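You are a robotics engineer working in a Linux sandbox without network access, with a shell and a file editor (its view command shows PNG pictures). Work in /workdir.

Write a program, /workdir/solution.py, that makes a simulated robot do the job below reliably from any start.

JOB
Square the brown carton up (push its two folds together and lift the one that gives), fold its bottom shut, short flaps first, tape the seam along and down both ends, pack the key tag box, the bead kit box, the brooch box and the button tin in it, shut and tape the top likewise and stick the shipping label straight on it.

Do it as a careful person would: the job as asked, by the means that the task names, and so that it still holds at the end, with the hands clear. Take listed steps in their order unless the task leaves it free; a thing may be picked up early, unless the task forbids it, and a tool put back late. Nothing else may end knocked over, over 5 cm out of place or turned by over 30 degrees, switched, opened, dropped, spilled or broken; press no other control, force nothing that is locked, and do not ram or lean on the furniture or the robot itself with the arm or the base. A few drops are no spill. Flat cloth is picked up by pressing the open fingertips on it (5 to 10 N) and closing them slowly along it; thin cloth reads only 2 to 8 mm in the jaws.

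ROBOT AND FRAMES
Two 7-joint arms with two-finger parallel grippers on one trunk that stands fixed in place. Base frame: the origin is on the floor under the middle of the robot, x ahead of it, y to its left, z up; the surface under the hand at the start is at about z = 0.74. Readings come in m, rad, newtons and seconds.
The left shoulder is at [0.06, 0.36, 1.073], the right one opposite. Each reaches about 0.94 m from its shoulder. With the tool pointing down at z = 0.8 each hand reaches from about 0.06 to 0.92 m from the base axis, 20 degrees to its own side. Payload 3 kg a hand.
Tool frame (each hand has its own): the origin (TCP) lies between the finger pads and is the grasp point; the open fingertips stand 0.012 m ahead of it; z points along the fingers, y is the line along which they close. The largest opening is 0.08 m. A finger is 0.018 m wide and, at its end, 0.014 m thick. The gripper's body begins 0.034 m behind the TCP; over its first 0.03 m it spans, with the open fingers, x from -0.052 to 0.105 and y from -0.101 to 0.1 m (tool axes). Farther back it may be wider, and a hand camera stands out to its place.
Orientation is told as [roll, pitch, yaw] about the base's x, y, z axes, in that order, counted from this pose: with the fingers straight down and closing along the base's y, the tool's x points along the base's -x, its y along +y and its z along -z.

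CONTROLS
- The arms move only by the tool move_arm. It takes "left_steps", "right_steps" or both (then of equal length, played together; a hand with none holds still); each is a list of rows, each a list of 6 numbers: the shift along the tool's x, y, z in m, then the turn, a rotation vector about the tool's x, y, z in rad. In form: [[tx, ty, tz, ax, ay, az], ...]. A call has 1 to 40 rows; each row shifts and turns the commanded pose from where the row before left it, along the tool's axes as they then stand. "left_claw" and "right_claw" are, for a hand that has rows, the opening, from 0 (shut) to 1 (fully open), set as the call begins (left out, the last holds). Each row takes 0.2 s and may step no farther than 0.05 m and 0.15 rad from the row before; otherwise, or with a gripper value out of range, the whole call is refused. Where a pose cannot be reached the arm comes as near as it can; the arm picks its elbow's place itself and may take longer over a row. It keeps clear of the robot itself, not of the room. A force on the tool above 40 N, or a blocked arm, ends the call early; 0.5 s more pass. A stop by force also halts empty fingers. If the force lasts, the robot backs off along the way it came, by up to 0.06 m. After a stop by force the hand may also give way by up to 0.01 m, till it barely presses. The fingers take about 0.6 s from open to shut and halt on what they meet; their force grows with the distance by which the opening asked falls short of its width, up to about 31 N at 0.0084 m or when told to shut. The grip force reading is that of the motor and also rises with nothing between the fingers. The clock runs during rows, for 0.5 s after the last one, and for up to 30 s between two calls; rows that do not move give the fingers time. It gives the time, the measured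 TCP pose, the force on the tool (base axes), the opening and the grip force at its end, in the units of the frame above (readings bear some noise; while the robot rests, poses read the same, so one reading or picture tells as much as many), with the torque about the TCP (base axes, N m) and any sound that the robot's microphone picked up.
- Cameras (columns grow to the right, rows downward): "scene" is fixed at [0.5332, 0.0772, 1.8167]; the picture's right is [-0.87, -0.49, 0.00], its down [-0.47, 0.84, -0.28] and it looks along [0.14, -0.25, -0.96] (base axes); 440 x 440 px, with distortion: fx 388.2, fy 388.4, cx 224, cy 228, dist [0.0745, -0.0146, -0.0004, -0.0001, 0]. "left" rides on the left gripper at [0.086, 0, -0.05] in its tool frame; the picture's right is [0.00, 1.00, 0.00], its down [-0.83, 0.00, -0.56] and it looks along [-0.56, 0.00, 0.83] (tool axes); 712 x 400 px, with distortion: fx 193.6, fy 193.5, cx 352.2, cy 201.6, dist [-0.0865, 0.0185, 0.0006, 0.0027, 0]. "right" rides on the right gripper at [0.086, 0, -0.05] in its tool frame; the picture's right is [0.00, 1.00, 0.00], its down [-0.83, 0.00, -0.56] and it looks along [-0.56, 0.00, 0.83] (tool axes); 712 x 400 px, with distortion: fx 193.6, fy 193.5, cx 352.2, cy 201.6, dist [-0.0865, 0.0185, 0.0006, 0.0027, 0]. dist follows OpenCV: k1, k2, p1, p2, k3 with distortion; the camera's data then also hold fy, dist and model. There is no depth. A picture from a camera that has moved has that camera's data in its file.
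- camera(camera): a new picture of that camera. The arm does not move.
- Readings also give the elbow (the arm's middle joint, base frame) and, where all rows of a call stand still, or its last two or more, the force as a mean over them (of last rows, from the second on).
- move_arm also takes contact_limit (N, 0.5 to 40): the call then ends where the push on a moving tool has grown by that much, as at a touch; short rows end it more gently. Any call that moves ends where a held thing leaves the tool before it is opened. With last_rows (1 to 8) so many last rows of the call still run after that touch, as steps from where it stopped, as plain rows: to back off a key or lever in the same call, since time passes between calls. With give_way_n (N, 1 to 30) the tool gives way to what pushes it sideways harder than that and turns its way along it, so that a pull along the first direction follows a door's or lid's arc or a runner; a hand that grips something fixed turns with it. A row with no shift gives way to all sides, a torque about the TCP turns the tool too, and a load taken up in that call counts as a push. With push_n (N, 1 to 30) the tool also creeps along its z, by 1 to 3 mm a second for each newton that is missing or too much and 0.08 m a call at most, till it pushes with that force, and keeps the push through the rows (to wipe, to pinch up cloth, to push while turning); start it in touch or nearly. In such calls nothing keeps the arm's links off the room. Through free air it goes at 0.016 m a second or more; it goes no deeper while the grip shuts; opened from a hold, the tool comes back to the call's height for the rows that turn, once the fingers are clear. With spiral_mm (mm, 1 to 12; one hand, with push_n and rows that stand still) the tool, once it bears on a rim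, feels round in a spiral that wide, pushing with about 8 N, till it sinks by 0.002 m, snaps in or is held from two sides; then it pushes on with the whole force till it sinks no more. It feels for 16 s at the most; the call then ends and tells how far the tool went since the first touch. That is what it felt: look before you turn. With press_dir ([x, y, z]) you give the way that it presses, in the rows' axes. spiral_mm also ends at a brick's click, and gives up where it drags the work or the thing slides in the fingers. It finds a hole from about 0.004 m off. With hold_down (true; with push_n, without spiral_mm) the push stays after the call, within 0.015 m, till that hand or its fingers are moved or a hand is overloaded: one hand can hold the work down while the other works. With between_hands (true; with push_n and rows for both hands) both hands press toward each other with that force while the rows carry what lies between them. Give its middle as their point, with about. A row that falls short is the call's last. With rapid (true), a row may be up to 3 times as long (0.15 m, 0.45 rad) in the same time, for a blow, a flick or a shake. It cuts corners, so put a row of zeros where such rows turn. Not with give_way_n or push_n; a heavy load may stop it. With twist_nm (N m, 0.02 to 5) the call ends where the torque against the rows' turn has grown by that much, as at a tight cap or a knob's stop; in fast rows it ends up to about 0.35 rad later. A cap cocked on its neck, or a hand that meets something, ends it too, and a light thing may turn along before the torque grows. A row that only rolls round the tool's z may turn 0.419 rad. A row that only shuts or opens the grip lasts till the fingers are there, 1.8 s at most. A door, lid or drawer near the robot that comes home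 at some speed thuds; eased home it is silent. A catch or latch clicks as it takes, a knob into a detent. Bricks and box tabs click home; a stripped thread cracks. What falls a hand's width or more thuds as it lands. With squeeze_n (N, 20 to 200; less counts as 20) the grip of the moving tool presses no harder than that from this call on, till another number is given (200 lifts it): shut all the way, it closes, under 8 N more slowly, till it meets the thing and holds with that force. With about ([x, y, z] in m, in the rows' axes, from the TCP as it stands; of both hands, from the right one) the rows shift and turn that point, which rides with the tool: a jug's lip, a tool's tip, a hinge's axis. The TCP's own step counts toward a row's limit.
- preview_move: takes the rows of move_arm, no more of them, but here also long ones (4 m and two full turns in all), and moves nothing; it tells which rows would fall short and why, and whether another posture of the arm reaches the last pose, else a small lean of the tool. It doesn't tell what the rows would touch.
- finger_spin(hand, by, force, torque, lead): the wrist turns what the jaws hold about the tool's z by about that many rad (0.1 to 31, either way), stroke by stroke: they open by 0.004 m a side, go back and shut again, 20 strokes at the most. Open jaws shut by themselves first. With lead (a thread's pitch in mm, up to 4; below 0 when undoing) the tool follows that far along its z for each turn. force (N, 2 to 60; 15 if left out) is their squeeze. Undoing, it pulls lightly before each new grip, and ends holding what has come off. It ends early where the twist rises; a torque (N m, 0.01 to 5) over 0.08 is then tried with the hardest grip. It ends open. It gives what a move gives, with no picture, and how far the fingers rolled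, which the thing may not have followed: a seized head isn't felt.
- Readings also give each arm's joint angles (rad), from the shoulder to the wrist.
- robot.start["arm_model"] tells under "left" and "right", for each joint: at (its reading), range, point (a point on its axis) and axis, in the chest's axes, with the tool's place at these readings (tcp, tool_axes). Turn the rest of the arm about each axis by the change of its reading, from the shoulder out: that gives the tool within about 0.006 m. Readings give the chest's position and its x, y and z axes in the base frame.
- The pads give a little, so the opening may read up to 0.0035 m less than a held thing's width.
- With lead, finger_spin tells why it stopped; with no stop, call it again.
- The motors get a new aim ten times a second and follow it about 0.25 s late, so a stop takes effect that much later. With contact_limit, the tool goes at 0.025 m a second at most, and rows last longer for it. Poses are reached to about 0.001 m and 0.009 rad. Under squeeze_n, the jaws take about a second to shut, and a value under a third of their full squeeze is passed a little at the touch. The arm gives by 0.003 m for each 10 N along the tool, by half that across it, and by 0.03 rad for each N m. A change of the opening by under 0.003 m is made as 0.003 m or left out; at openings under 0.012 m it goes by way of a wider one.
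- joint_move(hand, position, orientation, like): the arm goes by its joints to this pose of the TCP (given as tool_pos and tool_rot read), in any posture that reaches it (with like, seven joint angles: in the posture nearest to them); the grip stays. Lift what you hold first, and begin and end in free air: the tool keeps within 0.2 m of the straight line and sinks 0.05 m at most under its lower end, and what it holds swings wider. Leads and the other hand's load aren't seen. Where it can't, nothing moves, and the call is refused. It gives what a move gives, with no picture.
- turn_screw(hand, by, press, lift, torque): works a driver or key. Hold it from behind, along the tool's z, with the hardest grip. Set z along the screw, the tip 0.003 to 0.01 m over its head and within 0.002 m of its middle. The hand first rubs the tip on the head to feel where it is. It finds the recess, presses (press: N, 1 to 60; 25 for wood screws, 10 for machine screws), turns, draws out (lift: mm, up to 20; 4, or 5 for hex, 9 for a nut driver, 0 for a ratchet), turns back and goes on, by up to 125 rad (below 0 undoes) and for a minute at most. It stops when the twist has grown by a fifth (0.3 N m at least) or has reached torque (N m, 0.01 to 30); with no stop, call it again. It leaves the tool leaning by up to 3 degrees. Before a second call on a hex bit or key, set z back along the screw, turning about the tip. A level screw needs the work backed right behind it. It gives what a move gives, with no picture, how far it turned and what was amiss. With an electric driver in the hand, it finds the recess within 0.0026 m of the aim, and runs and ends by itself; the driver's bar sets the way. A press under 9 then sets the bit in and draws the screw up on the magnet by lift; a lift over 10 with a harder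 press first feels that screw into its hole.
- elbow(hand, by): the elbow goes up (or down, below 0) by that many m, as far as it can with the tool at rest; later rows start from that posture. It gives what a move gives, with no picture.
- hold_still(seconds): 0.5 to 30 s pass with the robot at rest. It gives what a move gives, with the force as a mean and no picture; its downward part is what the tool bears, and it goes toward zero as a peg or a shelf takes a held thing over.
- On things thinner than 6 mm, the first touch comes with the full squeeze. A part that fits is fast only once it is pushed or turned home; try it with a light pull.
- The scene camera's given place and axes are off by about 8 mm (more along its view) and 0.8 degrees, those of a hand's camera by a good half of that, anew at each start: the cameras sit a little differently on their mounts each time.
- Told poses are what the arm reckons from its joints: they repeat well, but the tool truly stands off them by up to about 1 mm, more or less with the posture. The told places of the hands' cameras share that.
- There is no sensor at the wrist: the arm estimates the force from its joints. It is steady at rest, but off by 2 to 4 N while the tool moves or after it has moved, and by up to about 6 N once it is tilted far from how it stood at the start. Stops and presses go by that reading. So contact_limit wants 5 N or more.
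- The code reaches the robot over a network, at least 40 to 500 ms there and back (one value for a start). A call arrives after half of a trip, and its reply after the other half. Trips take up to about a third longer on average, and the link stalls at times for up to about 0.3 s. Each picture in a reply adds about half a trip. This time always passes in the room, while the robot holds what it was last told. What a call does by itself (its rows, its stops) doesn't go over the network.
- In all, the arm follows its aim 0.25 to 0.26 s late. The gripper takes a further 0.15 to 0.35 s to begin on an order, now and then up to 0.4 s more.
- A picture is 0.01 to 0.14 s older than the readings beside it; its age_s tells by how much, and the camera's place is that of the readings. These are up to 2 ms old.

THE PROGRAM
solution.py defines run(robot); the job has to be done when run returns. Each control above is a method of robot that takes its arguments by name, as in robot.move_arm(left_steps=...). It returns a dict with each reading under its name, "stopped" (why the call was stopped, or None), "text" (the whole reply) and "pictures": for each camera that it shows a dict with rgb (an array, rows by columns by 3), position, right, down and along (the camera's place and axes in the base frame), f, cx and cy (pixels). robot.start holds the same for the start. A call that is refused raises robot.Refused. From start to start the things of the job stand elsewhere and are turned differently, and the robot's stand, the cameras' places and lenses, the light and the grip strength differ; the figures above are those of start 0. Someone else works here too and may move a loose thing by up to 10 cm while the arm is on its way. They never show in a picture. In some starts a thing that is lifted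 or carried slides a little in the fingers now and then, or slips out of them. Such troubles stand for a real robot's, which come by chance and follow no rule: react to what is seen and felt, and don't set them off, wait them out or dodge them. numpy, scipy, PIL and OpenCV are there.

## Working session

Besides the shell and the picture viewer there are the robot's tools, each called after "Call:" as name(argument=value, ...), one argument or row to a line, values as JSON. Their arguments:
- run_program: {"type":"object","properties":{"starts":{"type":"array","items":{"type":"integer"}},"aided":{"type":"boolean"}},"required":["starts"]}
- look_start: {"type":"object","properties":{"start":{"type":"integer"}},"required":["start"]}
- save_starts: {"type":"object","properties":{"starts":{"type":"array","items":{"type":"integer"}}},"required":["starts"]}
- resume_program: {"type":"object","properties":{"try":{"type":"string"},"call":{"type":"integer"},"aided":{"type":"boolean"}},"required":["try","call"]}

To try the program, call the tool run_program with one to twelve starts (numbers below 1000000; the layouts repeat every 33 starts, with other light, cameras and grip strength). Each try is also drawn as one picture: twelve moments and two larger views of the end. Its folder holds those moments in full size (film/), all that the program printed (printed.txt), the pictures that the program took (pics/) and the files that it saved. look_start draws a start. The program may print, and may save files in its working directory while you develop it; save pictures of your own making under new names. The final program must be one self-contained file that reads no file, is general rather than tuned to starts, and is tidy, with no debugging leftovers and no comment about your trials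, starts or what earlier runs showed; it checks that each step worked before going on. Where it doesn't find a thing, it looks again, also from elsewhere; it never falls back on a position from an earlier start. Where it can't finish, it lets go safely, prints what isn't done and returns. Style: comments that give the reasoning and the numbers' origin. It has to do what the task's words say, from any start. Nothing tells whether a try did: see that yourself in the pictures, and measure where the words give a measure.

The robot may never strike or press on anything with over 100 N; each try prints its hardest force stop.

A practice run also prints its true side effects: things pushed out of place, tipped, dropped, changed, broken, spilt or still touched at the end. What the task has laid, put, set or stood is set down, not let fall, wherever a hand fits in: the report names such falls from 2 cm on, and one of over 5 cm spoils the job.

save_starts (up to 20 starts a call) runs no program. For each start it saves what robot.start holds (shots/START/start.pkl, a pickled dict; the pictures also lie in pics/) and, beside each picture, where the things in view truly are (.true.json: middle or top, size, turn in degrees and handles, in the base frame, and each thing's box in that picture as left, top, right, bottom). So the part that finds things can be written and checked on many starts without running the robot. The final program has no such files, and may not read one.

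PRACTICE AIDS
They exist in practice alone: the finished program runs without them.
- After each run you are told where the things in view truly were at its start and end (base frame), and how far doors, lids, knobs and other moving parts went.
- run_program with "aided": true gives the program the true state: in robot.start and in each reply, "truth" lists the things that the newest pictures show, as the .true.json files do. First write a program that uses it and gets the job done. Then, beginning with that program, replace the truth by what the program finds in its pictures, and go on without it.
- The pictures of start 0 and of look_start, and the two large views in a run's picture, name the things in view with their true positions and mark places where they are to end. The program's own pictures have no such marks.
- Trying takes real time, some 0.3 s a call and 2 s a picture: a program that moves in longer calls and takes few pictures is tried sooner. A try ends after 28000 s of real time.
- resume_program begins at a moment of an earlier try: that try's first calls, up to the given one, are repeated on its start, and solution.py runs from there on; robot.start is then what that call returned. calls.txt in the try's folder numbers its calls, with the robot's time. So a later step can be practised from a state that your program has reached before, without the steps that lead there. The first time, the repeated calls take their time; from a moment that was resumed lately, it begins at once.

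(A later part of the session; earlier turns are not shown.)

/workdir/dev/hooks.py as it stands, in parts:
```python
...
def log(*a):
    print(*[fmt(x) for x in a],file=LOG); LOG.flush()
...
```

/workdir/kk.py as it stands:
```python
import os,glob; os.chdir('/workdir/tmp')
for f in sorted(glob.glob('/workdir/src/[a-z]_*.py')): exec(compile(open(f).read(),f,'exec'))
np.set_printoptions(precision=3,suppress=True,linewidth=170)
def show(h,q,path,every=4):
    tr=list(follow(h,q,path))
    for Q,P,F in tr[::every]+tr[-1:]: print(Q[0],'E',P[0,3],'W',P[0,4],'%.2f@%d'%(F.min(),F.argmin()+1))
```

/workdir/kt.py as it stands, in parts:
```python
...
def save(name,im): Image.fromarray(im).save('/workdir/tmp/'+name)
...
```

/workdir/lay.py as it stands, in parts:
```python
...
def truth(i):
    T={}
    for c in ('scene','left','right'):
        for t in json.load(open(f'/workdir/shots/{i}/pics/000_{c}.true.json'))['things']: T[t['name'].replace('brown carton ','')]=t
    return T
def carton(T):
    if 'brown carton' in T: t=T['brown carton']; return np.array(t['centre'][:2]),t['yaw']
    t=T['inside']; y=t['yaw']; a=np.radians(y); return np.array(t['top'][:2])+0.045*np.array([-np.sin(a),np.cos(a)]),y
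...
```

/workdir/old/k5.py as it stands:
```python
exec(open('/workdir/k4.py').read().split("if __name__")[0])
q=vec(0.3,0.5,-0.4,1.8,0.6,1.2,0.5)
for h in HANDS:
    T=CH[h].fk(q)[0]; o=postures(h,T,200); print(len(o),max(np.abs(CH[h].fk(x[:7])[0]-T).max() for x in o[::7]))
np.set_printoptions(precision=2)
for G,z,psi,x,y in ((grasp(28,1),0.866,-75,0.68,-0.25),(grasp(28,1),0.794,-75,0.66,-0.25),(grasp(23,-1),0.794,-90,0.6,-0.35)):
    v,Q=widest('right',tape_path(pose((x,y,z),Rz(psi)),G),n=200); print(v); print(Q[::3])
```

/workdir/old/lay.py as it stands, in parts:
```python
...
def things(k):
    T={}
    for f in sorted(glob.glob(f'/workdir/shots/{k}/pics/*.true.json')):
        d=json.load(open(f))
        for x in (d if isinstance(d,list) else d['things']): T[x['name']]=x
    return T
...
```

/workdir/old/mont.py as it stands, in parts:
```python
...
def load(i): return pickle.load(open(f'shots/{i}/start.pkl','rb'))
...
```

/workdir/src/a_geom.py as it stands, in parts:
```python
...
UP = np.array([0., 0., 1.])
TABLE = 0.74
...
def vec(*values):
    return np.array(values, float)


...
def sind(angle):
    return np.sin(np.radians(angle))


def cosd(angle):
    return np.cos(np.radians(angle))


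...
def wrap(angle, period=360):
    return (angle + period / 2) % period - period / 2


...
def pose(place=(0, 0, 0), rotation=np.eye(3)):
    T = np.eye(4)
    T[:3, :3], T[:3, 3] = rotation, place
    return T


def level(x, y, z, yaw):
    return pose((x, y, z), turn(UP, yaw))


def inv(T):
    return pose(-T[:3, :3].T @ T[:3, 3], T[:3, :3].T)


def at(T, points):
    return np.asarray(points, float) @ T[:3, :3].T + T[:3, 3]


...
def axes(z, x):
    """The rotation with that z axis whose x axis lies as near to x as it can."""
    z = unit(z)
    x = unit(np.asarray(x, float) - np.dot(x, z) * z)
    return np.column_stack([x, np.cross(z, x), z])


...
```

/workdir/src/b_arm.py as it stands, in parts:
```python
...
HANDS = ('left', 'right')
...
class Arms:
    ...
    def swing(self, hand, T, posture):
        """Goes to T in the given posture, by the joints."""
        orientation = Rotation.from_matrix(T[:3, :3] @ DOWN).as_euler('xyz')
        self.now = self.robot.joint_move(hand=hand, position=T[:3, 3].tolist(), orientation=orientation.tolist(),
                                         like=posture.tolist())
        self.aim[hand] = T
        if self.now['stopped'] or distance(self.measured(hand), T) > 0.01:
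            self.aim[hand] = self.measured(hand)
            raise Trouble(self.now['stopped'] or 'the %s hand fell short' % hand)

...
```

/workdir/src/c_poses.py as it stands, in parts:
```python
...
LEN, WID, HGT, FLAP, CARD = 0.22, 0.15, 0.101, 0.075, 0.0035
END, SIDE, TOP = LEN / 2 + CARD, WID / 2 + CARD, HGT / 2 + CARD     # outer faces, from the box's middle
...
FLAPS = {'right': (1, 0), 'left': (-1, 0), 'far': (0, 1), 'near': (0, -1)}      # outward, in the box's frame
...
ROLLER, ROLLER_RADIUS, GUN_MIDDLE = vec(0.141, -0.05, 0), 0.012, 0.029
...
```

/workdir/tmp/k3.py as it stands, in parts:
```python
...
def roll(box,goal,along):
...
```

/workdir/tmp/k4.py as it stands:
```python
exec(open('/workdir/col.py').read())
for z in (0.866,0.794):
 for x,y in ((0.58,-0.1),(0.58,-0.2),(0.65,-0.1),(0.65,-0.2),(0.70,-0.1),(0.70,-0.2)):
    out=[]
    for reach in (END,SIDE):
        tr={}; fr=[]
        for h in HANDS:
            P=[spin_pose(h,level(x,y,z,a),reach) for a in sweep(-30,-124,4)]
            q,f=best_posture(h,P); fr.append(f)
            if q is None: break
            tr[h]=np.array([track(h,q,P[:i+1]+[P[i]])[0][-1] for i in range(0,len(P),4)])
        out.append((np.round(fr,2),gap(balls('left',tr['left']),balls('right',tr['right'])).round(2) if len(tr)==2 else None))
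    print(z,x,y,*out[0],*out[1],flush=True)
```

View /workdir/tmp/a.png

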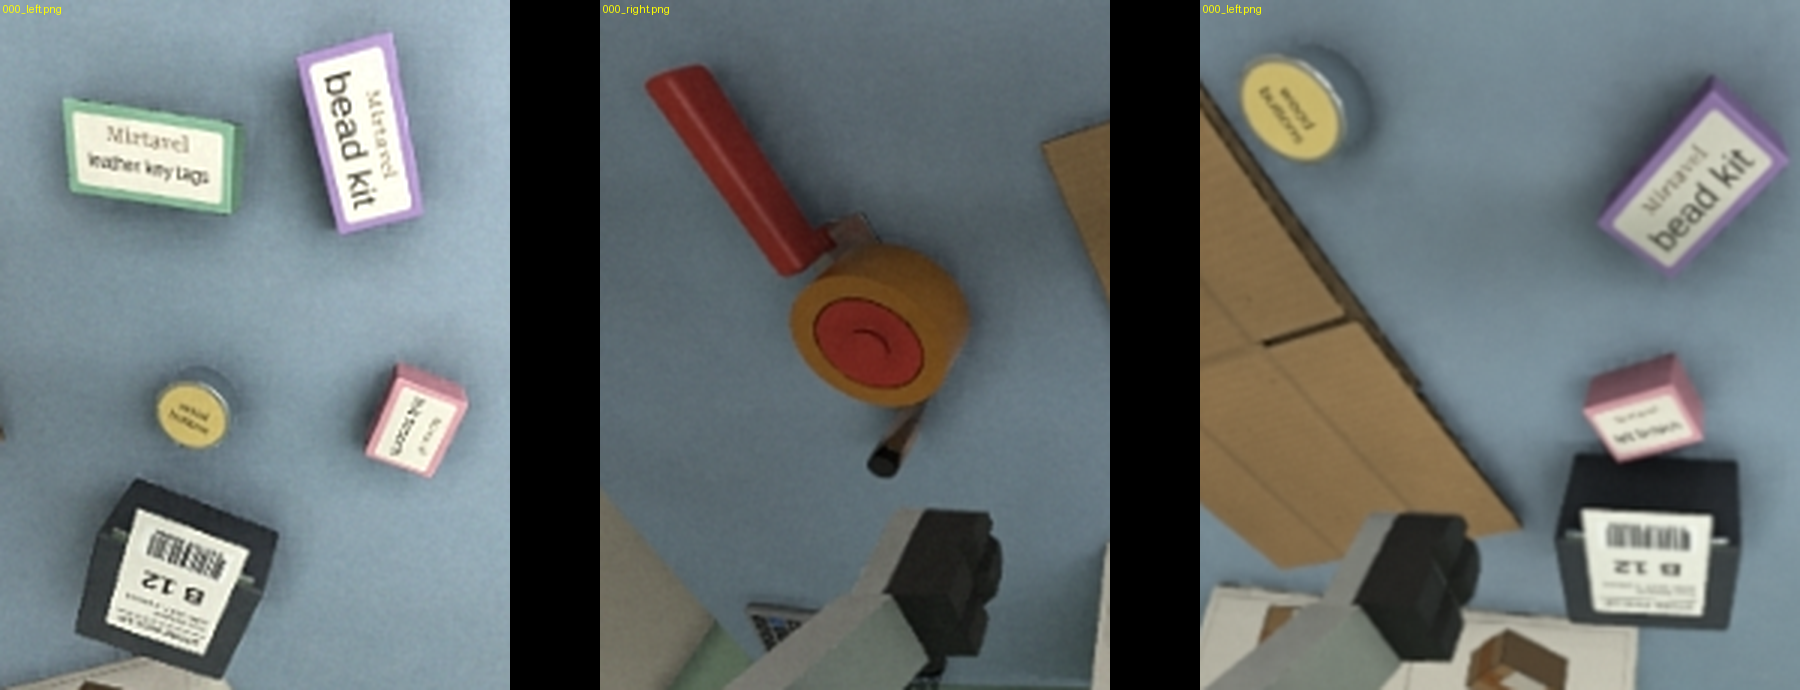

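```bash
cd /workdir && cat > src/d_eyes.py <<'EOF'


# ---------------------------------------------------------------- seeing
# A colour is told by its tint: the logarithms of red over green and of blue over green, less the table's.
# That takes out shade and the camera's colour cast. The tints below were measured on the things.

TINTS = {'table': (0, 0), 'white': (0.125, -0.13), 'brown': (0.34, -0.445), 'green': (-0.15, -0.23),
         'purple': (0.29, 0.23), 'pink': (0.45, 0.01), 'yellow': (0.23, -0.545), 'red': (1.13, -0.23),
         'orange': (0.58, -1.12)}
CELL = 0.005
GRID = np.stack(np.meshgrid(np.arange(0.3, 1.1, CELL), np.arange(-0.85, 0.6, CELL), indexing='ij'), -1)
CUBE = np.array([(x, y, z) for x in (-1, 1) for y in (-1, 1) for z in (-1, 1)])


def block(frame, middle, half):
    return at(frame, middle + CUBE * half)


def drum(frame, middle, radius, half):
    return at(frame, [middle + vec(radius * cosd(a), radius * sind(a), z) for a in range(0, 360, 15)
                      for z in (-half, half)])


def carton_shape(box, skew=0., upper=(0, 0, 0, 0), lower=(0, 0, 0, 0)):
    """The walls and flaps, with the end walls turned by `skew` and the flaps folded in by those angles."""
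    panels, across = [], vec(sind(skew), cosd(skew), 0)
    for (x, y), *folds in zip(FLAPS.values(), upper, lower):
        middle = vec(x * (END - CARD / 2), 0, 0) + y * (SIDE - CARD / 2) * across
        along, half = (across, SIDE) if x else (vec(1, 0, 0), END)
        outward = np.cross(along, UP) * (x or -y)
        panels.append(block(box @ pose(middle, axes(UP, along)), 0, (half, CARD / 2, HGT / 2)))
        for fold, up in zip(folds, (UP, -UP)):
            flap = pose(middle + up * HGT / 2, axes(up * cosd(fold) - outward * sind(fold), along))
            panels.append(block(box @ flap, UP * FLAP / 2, (half - CARD, CARD / 2, FLAP / 2)))
    return panels


def flat_shape(flat):
    # Its own spring keeps the flat carton 0.011 m thick.
    return [block(flat, UP * 0.0055, ((LEN + WID) / 2 + 0.001, HGT / 2 + FLAP, 0.0055))]


def gun_shape(gun):
    return [block(gun, vec(-0.0865, -0.0165, -0.012), (0.0665, 0.0125, 0.012)),
            drum(gun, vec(0.038, 0.007, 0), 0.055, 0.025)]


class View:
    """A picture from a hand's camera."""

    def __init__(self, hand, picture, mounts, table=None):
        self.hand, self.mounts, self.found = hand, mounts, {}
        self.told = pose(picture['position'], axes(picture['along'], picture['right']))
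        self.focal, self.middle = vec(picture['f'], picture['fy']), vec(picture['cx'], picture['cy'])
        self.lens = picture['dist']
        logs = np.log(cv2.GaussianBlur(np.asarray(picture['rgb'], np.float32), (0, 0), 0.7) + 4)
        colours = np.dstack([logs[..., 0] - logs[..., 1], logs[..., 2] - logs[..., 1], logs.mean(2)])
        if table is None:
            # The table is the bluest of what fills much of the middle of the work area.
            seen = self.read(colours, self.pixels(np.insert(GRID[52:110, 50:250], 2, TABLE, 2))).reshape(-1, 3)
            seen = seen[np.isfinite(seen[:, 0])]
            table = np.median(seen[seen[:, 1] - seen[:, 0] > np.median(seen[:, 1] - seen[:, 0])], 0)
        self.table, self.tint, self.light = table, (colours - table)[..., :2], np.exp(colours[..., 2] - table[2])

    def bearings(self, points, mounts=None):
        """Where the points lie on a plane 1 m before the camera."""
        mount = (mounts or self.mounts)[self.hand]
        local = at(inv(self.told @ pose(mount[:3], Rotation.from_rotvec(mount[3:]).as_matrix())), points)
        return local[..., :2] / np.maximum(local[..., 2:], 1e-3)

    def pixels(self, points, mounts=None):
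        x, y = np.moveaxis(self.bearings(points, mounts), -1, 0)
        k1, k2, p1, p2, k3 = self.lens
        r2 = x * x + y * y
        gain = 1 + r2 * (k1 + r2 * (k2 + r2 * k3))
        return self.middle + self.focal * np.stack([x * gain + 2 * p1 * x * y + p2 * (r2 + 2 * x * x),
                                                    y * gain + 2 * p2 * x * y + p1 * (r2 + 2 * y * y)], -1)

    @staticmethod
    def read(image, pixels):
        """The image's values at a table of pixels; not a number outside it."""
        return cv2.remap(np.asarray(image, np.float32), np.clip(pixels, -9, 9999).astype(np.float32), None,
                         cv2.INTER_LINEAR, borderValue=(np.nan,) * 4)

    def shows(self, colour):
        """Where the picture is nearer to that colour than to any other."""
        if not self.found:
            nearest = np.argmin([((self.tint - tint) ** 2).sum(2) for tint in TINTS.values()], 0)
            self.found = {name: nearest == i for i, name in enumerate(TINTS)}
            # Black has any tint. It is told from shade by being less than half as bright as things near it.
            self.found['black'] = self.light < 0.42 * ndimage.maximum_filter(self.light, 41)
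        return self.found[colour]

    def toward(self, *colours):
        """How far each pixel lies on the way from the table's colour to one of those."""
        return np.max([self.tint @ vec(*TINTS[name]) / np.sum(np.square(TINTS[name])) for name in colours], 0)

    def outline(self, solids):
        """Points on the outline of convex solids, as weights of their corners, and the outward directions."""
        corners, first = np.vstack(solids), np.cumsum([0] + [len(solid) for solid in solids])
        plane = self.bearings(corners) * self.focal
        hulls = [n + cv2.convexHull(plane[n:m].astype(np.float32), returnPoints=False)[:, 0]
                 for n, m in zip(first, first[1:])]
        begin, end = np.concatenate(hulls), np.concatenate([np.roll(hull, -1) for hull in hulls])
        lengths = np.linalg.norm(plane[end] - plane[begin], axis=1) + 1e-9
        outward = (plane[end] - plane[begin])[:, ::-1] * (1, -1) / lengths[:, None]
        counts = np.minimum(np.round(lengths / 4), 60).astype(int)
        edge = np.repeat(np.arange(len(begin)), counts)
        share = ((np.arange(len(edge)) - np.repeat(np.cumsum(counts) - counts, counts) + 0.5) / counts[edge])[:, None]
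        ends = np.eye(len(corners))[begin[edge]], np.eye(len(corners))[end[edge]]
        weights = (1 - share) * ends[0] + share * ends[1]
        # A point is on the outline if the place 1.5 pixels outside it lies in no solid.
        beyond = (self.bearings(weights @ corners) * self.focal + 1.5 * outward[edge]) @ outward.T
        beyond -= (plane[begin] * outward).sum(1)
        free = (np.maximum.reduceat(beyond, np.cumsum([0] + [len(hull) for hull in hulls[:-1]]), 1) > 0).all(1)
        way = self.pixels((weights + 0.01 * (ends[1] - ends[0])) @ corners) - self.pixels(weights @ corners)
        return weights[free], (way[:, ::-1] * (1, -1) / np.linalg.norm(way + 1e-12, axis=1)[:, None])[free]

    def edges(self, solids, evidence, reach):
        """Seeks the edge, where `evidence` falls from 1 to 0, within `reach` pixels of each outline point.
        Gives the points' weights, their outward directions, how far out the edges lie, and how many were sought."""
        weights, outward = self.outline(solids)
        if not len(weights):
            return weights, outward, np.zeros(0), 0
        steps = np.arange(-reach - 3, reach + 4)
        profile = self.read(evidence, self.pixels(weights @ np.vstack(solids))[:, None]
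                            + outward[:, None] * steps[:, None])
        inner, here, after, outer = profile[:, :-5], profile[:, 2:-3], profile[:, 3:-2], profile[:, 5:]
        crossing = (inner > 0.6) & (here >= 0.5) & (after < 0.5) & (outer < 0.27)
        offsets = np.where(crossing, steps[2:-3] + (here - 0.5) / np.where(crossing, here - after, 1), np.inf)
        offsets = offsets[np.arange(len(offsets)), np.abs(offsets).argmin(1)]
        hit = np.isfinite(offsets)
        return weights[hit], outward[hit], offsets[hit], np.isfinite(profile[:, reach + 3]).sum()


def fit(views, evidence, shape, guess, doubt, reaches=(16, 10, 6, 4, 3, 2), calibrate=False):
    """Changes the numbers `guess`, each uncertain by its `doubt`, till the outline of shape(numbers) lies on the
    edges in the views. Gives the numbers and the share of the outline that lies within a pixel of an edge."""
    mounts, count = views[0].mounts, len(guess)
    if calibrate:
        guess, doubt = np.r_[guess, np.zeros(12)], np.r_[doubt, np.tile(np.repeat((0.003, 0.006), 3), 2)]
    numbers, doubt, support = np.array(guess, float), np.asarray(doubt), 0.

    def mounted(trial):
        return dict(zip(HANDS, trial[count:].reshape(2, 6))) if calibrate else mounts

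    def outwardness(trial):
        corners = np.vstack(shape(trial[:count]))
        return np.concatenate([(view.pixels(weights @ corners, mounted(trial)) * outward).sum(1)
                               for view, (weights, outward, _, _) in zip(views, found)])

    for reach in reaches:
        solids = shape(numbers[:count])
        found = [view.edges(solids, image, reach) for view, image in zip(views, evidence)]
        offsets, before = np.concatenate([edges[2] for edges in found]), outwardness(numbers)
        if len(offsets) < 8:
            return numbers[:count], 0.
        slopes = np.column_stack([(outwardness(numbers + step) - before) * 100 for step in np.diag(doubt / 100)])
        change = np.zeros(len(numbers))
        for _ in range(6):
            # Edges far off the outline belong to something else, and weigh little.
            weighted = slopes.T / (1 + ((offsets - slopes @ change) / (reach / 4)) ** 2)
            change = np.linalg.solve(weighted @ slopes + np.eye(len(numbers)),
                                     weighted @ offsets - (numbers - guess) / doubt)
        numbers = numbers + change * doubt
        mounts.update(mounted(numbers))
        support = np.sum(np.abs(offsets - slopes @ change) < 1) / sum(edges[3] for edges in found)
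    return numbers[:count], support


def best_fit(views, evidence, shape, guesses, doubt):
    tried = [fit(views, evidence, shape, guess, doubt, (16, 8, 4, 2)) for guess in guesses]
    return fit(views, evidence, shape, max(tried, key=lambda result: result[1])[0], doubt, (4, 3, 2))


def plan(views, images, height):
    """The images laid on the level plane at that height: one layer over GRID for each view."""
    return np.array([view.read(image, view.pixels(np.insert(GRID, 2, height, 2))) for view, image in zip(views, images)])


def spot(views, colour, ground, height, size):
    """The place where a patch of that colour and size is best surrounded by the colour `ground`."""
    def share(name, width):
        layers = plan(views, [view.shows(name) for view in views], height)
        mean = np.nansum(layers, 0) / np.maximum(np.isfinite(layers).sum(0), 1)
        return ndimage.gaussian_filter(mean, 0.4 * width / CELL)
    score = share(colour, size) * np.sqrt(share(ground, 2 * size))
    return GRID[np.unravel_index(score.argmax(), score.shape)]
EOF
cat > tmp/c2.py <<'EOF'
exec(open('/workdir/kk.py').read())
import pickle,json,sys,time
sys.path.insert(0,'/workdir'); from lay import truth,carton
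GOODS={'bead kit box':('purple',(0.085,0.048,0.034)),'brooch box':('pink',(0.06,0.05,0.032)),'key tag box':('green',(0.09,0.045,0.028)),'button tin':('yellow',(0.051,0.051,0.028))}
for i in map(int,sys.argv[1:]):
    S=pickle.load(open(f'/workdir/shots/{i}/start.pkl','rb')); T=truth(i); t0=time.time()
    mounts={h:np.zeros(6) for h in HANDS}; V=[View(h,S['pictures'][h],mounts) for h in HANDS]
    c,y=carton(T); C=level(*c,0.75,y)@pose((0.075,0,0))
    p=spot(V,'brown','table',TABLE+0.01,0.25)
    n,s=best_fit(V[1:],[v.toward('brown') for v in V[1:]],lambda n:flat_shape(level(n[0],n[1],TABLE,n[2])),[(*p,a) for a in range(-180,0,15)],(0.05,0.05,20))
    out='%d flat %.0f %.0f %.1f s%.2f'%(i,*(1000*(n[:2]-C[:2,3])),wrap(n[2]-y,180),s)
    for name,(col,size) in GOODS.items():
        size=np.array(size); p=spot(V[:1],col,'table',TABLE+size[2]*0.8,size[0])
        if col=='yellow': sh=lambda n:[drum(level(n[0],n[1],TABLE+size[2],n[2]),0,0.0235,0.0003)]; ev=[v.toward(col) for v in V]
        else: sh=lambda n:[block(level(n[0],n[1],TABLE+size[2]/2,n[2]),0,size/2)]; ev=[np.linalg.norm(v.tint,axis=2)/0.24 for v in V]
        n,s=best_fit(V[:1],ev[:1],sh,[(*p,a) for a in range(-180,0,20)],(0.02,0.02,20))
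        if name in T: out+=' | %s %.0f %.0f %.0f s%.2f'%(name[:3],*(1000*(n[:2]-T[name]['centre'][:2])),wrap(n[2]-T[name]['yaw'],180)*(col!='yellow'),s)
    p=spot(V[1:],'orange','table',TABLE+0.04,0.11)
    n,s=best_fit(V[1:],[v.toward('red','orange')*1.3 for v in V[1:]],lambda n:gun_shape(level(n[0],n[1],TABLE+GUN_MIDDLE,n[2])),[(*at(level(*p,0,a),(-0.038,-0.007,0))[:2],a) for a in range(-180,180,15)],(0.02,0.02,20))
    out+=' | gun %s s%.2f'%(n,s)
    if 'red tape gun' in T: t=T['red tape gun']; out+=' e %.0f %.0f %.0f'%(*(1000*(n[:2]-t['centre'][:2])),n[2]-t['yaw'])
    print(out,'%.1fs'%(time.time()-t0))
EOF
python3 tmp/c2.py $(seq 0 32)
```

```text
0 flat 5 -0 0.1 s0.62 | bea -2 3 -1 s0.57 | bro -2 3 -5 s0.64 | key 150 278 -88 s0.24 | but -0 2 -0 s1.00 | gun [ 0.774 -0.573  0.338] s0.46 0.9s
1 flat 5 -9 -0.2 s0.58 | bea -2 -2 -0 s0.78 | bro -5 -1 0 s0.54 | key 108 455 -18 s0.24 | but -1 -2 0 s1.00 | gun [ 0.686 -0.472  7.416] s0.50 e 4 -7 3 0.9s
2 flat 3 -9 0.6 s0.41 | bea 2 5 -1 s0.58 | bro 10 1 -11 s0.54 | key 161 452 75 s0.27 | but 6 -4 -0 s1.00 | gun [ 0.748 -0.534 13.513] s0.54 0.8s
3 flat -1 -4 1.0 s0.41 | bea 30 -6 -5 s0.00 | bro -0 -8 -1 s0.53 | key 236 424 79 s0.26 | but 1 -11 0 s1.00 | gun [ 0.667 -0.453 21.77 ] s0.34 e -3 -8 5 0.9s
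4 flat 4 -10 -0.8 s0.60 | bea 0 -4 -0 s0.49 | bro 4 -13 -89 s0.51 | key 263 447 14 s0.25 | but 4 -3 0 s1.00 | gun [ 0.598 -0.578 13.258] s0.39 e 2 -4 3 0.9s
5 flat -4 2 0.6 s0.62 | bea -3 -1 1 s0.78 | bro -3 0 1 s0.53 | key 491 444 13 s0.00 | but -1 -1 -0 s1.00 | gun [  0.782  -0.374 156.543] s0.48 e 71 9 147 0.8s
6 flat -0 -2 -0.4 s0.59 | bea 1 0 -0 s1.00 | bro -2 -1 1 s0.97 | key 27 480 -27 s0.26 | but 1 2 0 s1.00 | gun [ 0.708 -0.548  0.623] s0.51 0.8s
7 flat 12 2 -0.3 s0.41 | bea -7 3 0 s0.55 | bro -4 1 6 s0.54 | key 639 454 -54 s0.00 | but -4 1 0 s1.00 | gun [ 0.691 -0.385 29.266] s0.43 e 1 1 2 0.8s
8 flat -1 -10 0.2 s0.61 | bea 0 3 -0 s0.71 | bro -1 3 -2 s0.76 | key 461 441 81 s0.25 | but -1 5 0 s1.00 | gun [  0.767  -0.541 134.643] s0.54 0.7s
9 flat -1 1 0.1 s0.65 | bea -0 -1 -0 s0.55 | bro 4 6 90 s0.53 | key 132 232 -84 s0.27 | but 2 -5 -0 s1.00 | gun [   0.713   -0.457 -199.596] s0.49 e 72 11 -216 0.7s
10 flat 6 -4 -0.8 s0.58 | bea -10 -25 -90 s0.46 | bro -8 3 0 s0.50 | key 259 486 18 s0.26 | but -6 -2 -0 s1.00 | gun [ 0.683 -0.595 18.25 ] s0.47 0.8s
11 flat 2 -4 0.2 s0.64 | bea 1 1 3 s0.59 | bro -0 2 -5 s0.53 | key 290 615 58 s0.28 | but 0 0 0 s1.00 | gun [ 0.655 -0.383  3.936] s0.44 0.8s
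12 flat 5 -2 1.0 s0.67 | bea -5 0 -0 s1.00 | bro -6 -0 -3 s0.88 | key 545 468 -11 s0.00 | but -6 2 0 s0.92 | gun [ 0.788 -0.42   0.795] s0.56 0.7s
13 flat -6 -4 -0.0 s0.66 | bea 2 -5 0 s0.85 | bro 180 -707 54 s0.27 | key 67 313 6 s0.28 | but -0 -10 0 s0.75 | gun [  0.711  -0.562 148.445] s0.55 0.8s
14 flat -7 4 -0.7 s0.68 | bea -5 -1 -0 s0.51 | bro -6 4 -0 s0.53 | key 404 454 -8 s0.00 | but -3 0 0 s1.00 | gun [ 0.662 -0.596 27.514] s0.53 0.7s
15 flat -4 -5 0.3 s0.58 | bea -6 3 0 s0.53 | bro -6 2 -4 s0.63 | key 426 408 -81 s0.00 | but -4 0 -0 s1.00 | gun [ 0.718 -0.6    0.816] s0.45 0.8s
16 flat -5 -2 -0.1 s0.46 | bea 2 -0 3 s0.77 | bro 2 0 6 s0.52 | key 391 454 28 s0.00 | but 4 0 -0 s0.54 | gun [  0.744  -0.555 139.948] s0.56 e 66 -12 134 0.8s
17 flat 3 -14 0.1 s0.59 | bea -3 -3 -0 s0.68 | bro -5 -1 2 s0.68 | key 536 497 -41 s0.00 | but -6 -1 -0 s1.00 | gun [ 0.675 -0.554 12.099] s0.43 0.8s
18 flat 5 2 0.3 s0.58 | bea -8 -4 0 s0.53 | bro -3 -8 0 s0.51 | key 249 465 56 s0.25 | but -6 -5 -0 s1.00 | gun [  0.722  -0.463 148.882] s0.62 e 83 -7 139 0.9s
19 flat 3 -4 1.2 s0.46 | bea -4 7 -1 s0.83 | bro -6 4 -1 s0.51 | key 304 435 63 s0.30 | but -6 5 0 s1.00 | gun [ 0.689 -0.615 30.928] s0.21 0.8s
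20 flat -4 3 0.8 s0.57 | bea 0 -3 -0 s0.51 | bro 2 2 0 s0.47 | key 295 280 68 s0.30 | but 1 -2 -0 s1.00 | gun [ 0.637 -0.509 14.988] s0.42 e -2 -3 5 0.8s
21 flat -5 -2 0.3 s0.51 | bea -2 0 1 s0.77 | bro -2 -0 3 s0.79 | key 305 552 -79 s0.24 | but -3 0 -0 s1.00 | gun [ 0.844 -0.474 14.528] s0.49 0.8s
22 flat -8 -8 0.3 s0.65 | bea 1 -8 -0 s1.00 | bro -0 -4 4 s0.93 | key 503 517 -86 s0.00 | but 3 -7 0 s0.94 | gun [ 0.656 -0.611 17.909] s0.50 e -2 -1 3 0.8s
23 flat 4 3 0.0 s0.54 | bea -7 -3 2 s0.66 | bro -9 1 1 s0.56 | key 578 292 -15 s0.00 | but -6 -4 -0 s1.00 | gun [ 0.673 -0.452 13.023] s0.38 0.8s
24 flat -3 -4 0.3 s0.57 | bea 1 1 -1 s1.00 | bro -2 -3 -1 s1.00 | key 317 273 -15 s0.29 | but -2 -1 -0 s1.00 | gun [ 0.689 -0.493 28.724] s0.43 e 0 -8 6 0.9s
25 flat 5 -2 -0.0 s0.73 | bea -6 5 -1 s0.83 | bro -6 3 2 s0.84 | key 173 446 90 s0.00 | but -7 5 0 s1.00 | gun [ 0.743 -0.618 14.583] s0.62 0.8s
26 flat -3 7 -0.1 s0.54 | bea 0 -1 0 s0.47 | bro 1 3 -0 s0.47 | key 443 397 41 s0.00 | but 4 -1 0 s1.00 | gun [ 0.752 -0.626 -3.556] s0.51 0.8s
27 flat -4 -5 0.1 s0.48 | bea -8 9 0 s0.90 | bro -12 10 -0 s1.00 | key 634 445 -0 s0.00 | but -12 15 0 s1.00 | gun [   0.706   -0.408 -189.578] s0.57 0.7s
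28 flat 1 -12 0.1 s0.53 | bea -6 -0 -0 s0.62 | bro -7 1 -6 s0.50 | key 486 412 42 s0.00 | but -6 -0 -0 s1.00 | gun [ 0.811 -0.619 30.149] s0.59 0.8s
29 flat -9 -4 -0.1 s0.49 | bea 1 1 -1 s0.85 | bro 1 1 1 s0.73 | key 240 471 -80 s0.24 | but 0 -0 -0 s1.00 | gun [ 0.775 -0.503 32.171] s0.61 0.8s
30 flat 9 -8 1.5 s0.79 | bea -5 -4 -0 s0.53 | bro -6 -3 -1 s0.58 | key 546 406 12 s0.00 | but -5 -5 0 s1.00 | gun [ 0.728 -0.554  9.033] s0.52 0.8s
31 flat 1 -2 0.0 s0.57 | bea -1 1 -0 s0.86 | bro -3 0 -0 s0.72 | key 578 396 22 s0.00 | but 1 0 0 s0.83 | gun [ 0.739 -0.584 32.252] s0.49 0.7s
32 flat 1 -4 0.9 s0.45 | bea 2 -1 1 s0.86 | bro -1 2 1 s0.62 | key 263 457 -71 s0.26 | but 3 2 -0 s1.00 | gun [ 0.728 -0.539 28.7  ] s0.50 0.8s
```

```bash
cd /workdir && cat > tmp/c3.py <<'EOF'
exec(open('/workdir/kk.py').read())
import pickle
from PIL import Image
ims=[]
for i,h,(x0,y0,x1,y1) in ((9,'left',(180,100,500,330)),(9,'right',(150,90,470,320))):
    S=pickle.load(open(f'/workdir/shots/{i}/start.pkl','rb')); v=View(h,S['pictures'][h],{h:np.zeros(6)})
    a=np.clip(np.dstack([128+v.tint[...,0]*300,128+0*v.light,128+v.tint[...,1]*300]),0,255).astype(np.uint8)
    e=np.linalg.norm(v.tint,axis=2)/0.24 if h=='left' else v.toward('brown')
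    b=cv2.applyColorMap(np.clip(e*200,0,255).astype(np.uint8),cv2.COLORMAP_TURBO)[...,::-1]
    c=np.zeros_like(a)
    for n,col in zip(list(TINTS)+['black'],[(0,0,120),(255,255,255),(140,90,30),(0,200,0),(160,0,255),(255,130,180),(255,255,0),(255,0,0),(255,140,0),(0,0,0)]): c[v.shows(n)]=col
    ims.append(np.hstack([m[y0:y1,x0:x1] for m in (a,b,c)]))
Image.fromarray(cv2.resize(np.vstack(ims),None,fx=1.7,fy=1.7,interpolation=0)).save('a.png')
EOF
python3 tmp/c3.py
```

```text
(no output)
```

View /workdir/tmp/a.png

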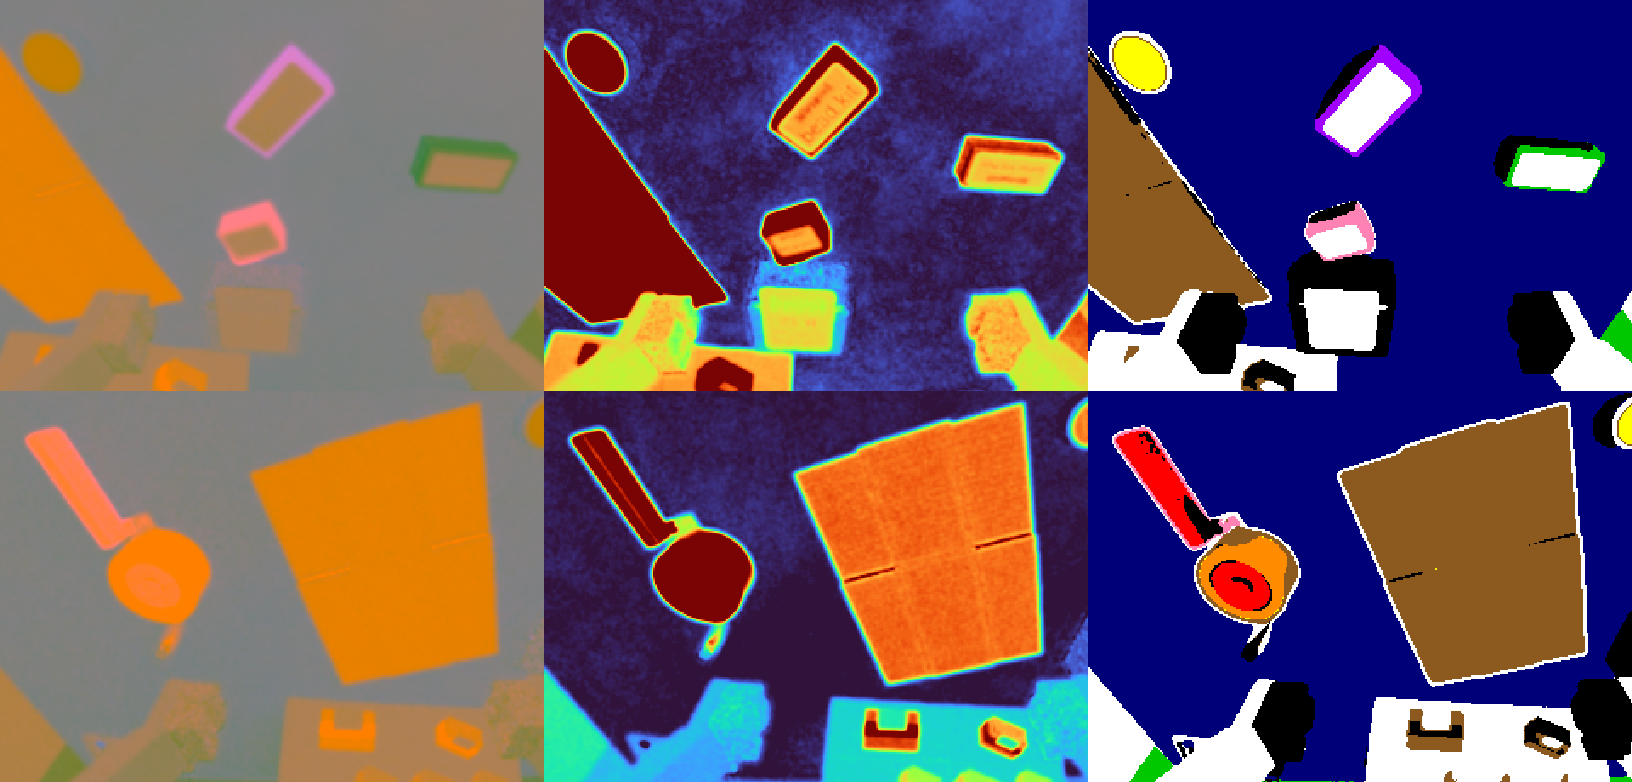

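```bash
cd /workdir && cat runs/*/log.txt 2>/dev/null | grep -o '>> .*' | sed -E 's/[0-9]+(\.[0-9]+)?/N/g' | cut -c1-210 | sort | uniq -c | sort -rn | head -24; cat runs/*/log.txt | grep REFUSED | cut -c1-200 | sort | uniq -c | head -5; ls runs/092_start15/pics | head -4; cat tmp/k5.py | head -40
```

```text
     26 >> heard: rip
     21 >> stopped in row N (right hand): the force on the tool passed its limit at N N (the readings are from after the stop); the commanded pose is now the measured one
      9 >> stops so far: N, the hardest at N N
      6 >> stopped in row N (left hand): the force on the tool passed its limit at N N (the readings are from after the stop); the commanded pose is now the measured one
      6 >> heard: snap
      5 >> heard: rip, rip
      2 >> the right forearm leant on something, up to N N | hardest press of base, trunk or arm so far: N N | stopped in row N (right hand): the arm was blocked (forearm on something outside); the commanded p
      2 >> stopped in row N (right hand): the force on the tool changed by as much as was asked; the commanded pose now lies on the row's line, as far along as the tool got
      2 >> stopped in row N (left hand): the force on the tool passed its limit at N N (the readings are from after the stop) (hand on the other arm); the commanded pose is now the measured one
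      2 >> heard: thud
      1 >> stops so far: N, the hardest at N N | stopped in row N (right hand): the force on the tool passed its limit at N N (the readings are from after the stop); the commanded pose is now the measured one
      1 >> stops so far: N, the hardest at N N | stopped in row N (left hand): the force on the tool passed its limit at N N (the readings are from after the stop); the commanded pose is now the measured one
      1 >> stopped in row N (right hand): the held thing left the tool; the commanded pose is now the measured one
      1 >> heard: rip, rip, rip
271_right.json
271_right.png
276_left.json
276_left.png
exec(open('/workdir/kk.py').read())
import sys
def fr(h,opts): return max(best_posture(h,[Arms.overhead(h,p[0])]+p)[1] for p in opts)
def site(x,y):
    o={}; C=level(x,y,TABLE,WORK_YAW); U=level(x,y,ON_FLAPS,WORK_YAW); B=level(x,y,ON_BOTTOM,WORK_YAW); ly=rolled(raised(C,SIDE),90)
    main=together([fold_poses(C,a,0.003) for a in range(0,136,15)])
    o['sq']=(fr('left',[main['left'][:8]]),fr('right',[main['right']]))
    for n,(a,b,al) in dict(R0=(ly,U,0.02),RA=(rolled(U,180),ly,-0.02),RB=(ly,B,0.035)).items():
        o[n]=tuple(fr(h,roll_paths(h,a,b,al)) for h in HANDS)
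    o['flap']=tuple(fr('right',[[flap_pose(X,f,a) for f in FLAPS for a in (0,90)]]) for X in (U,B))
    o['spin']=tuple(min(fr(h,[[spin_pose(h,level(x,y,z,a),END) for a in sweep(-30,-124,15)]]) for z in (ON_FLAPS,ON_BOTTOM)) for h in HANDS)
    o['tape']=tuple(fr('right',[[T@GUN_GRIP for T in tape_way(level(x,y,z,TAPE_YAW))]]) for z in (ON_FLAPS,ON_BOTTOM))
    o['hold']=(fr('left',[[hold_pose(level(x,y,ON_BOTTOM,TAPE_YAW),0)]]),fr('right',[[brace_pose(B,0)]]))
    o['lid']=(fr('left',[[opening_pose(B,a) for a in (0,-60,-125)]]),fr('left',[[raising_pose(B,a) for a in (-100,-40,30)]]))
    o['pack']=(fr('left',[[packing_pose(B,-0.02,0.22,8),packing_pose(B,0,0.05,8),packing_pose(B,-0.045,0.05,12)]]),)
    return o
for x in (0.54,0.58,0.62,0.66):
    for y in (-0.04,-0.09,-0.14,-0.19):
        print(x,y,' '.join(k+' '+'/'.join('%.1f'%u for u in v) for k,v in site(x,y).items()),flush=True)
```

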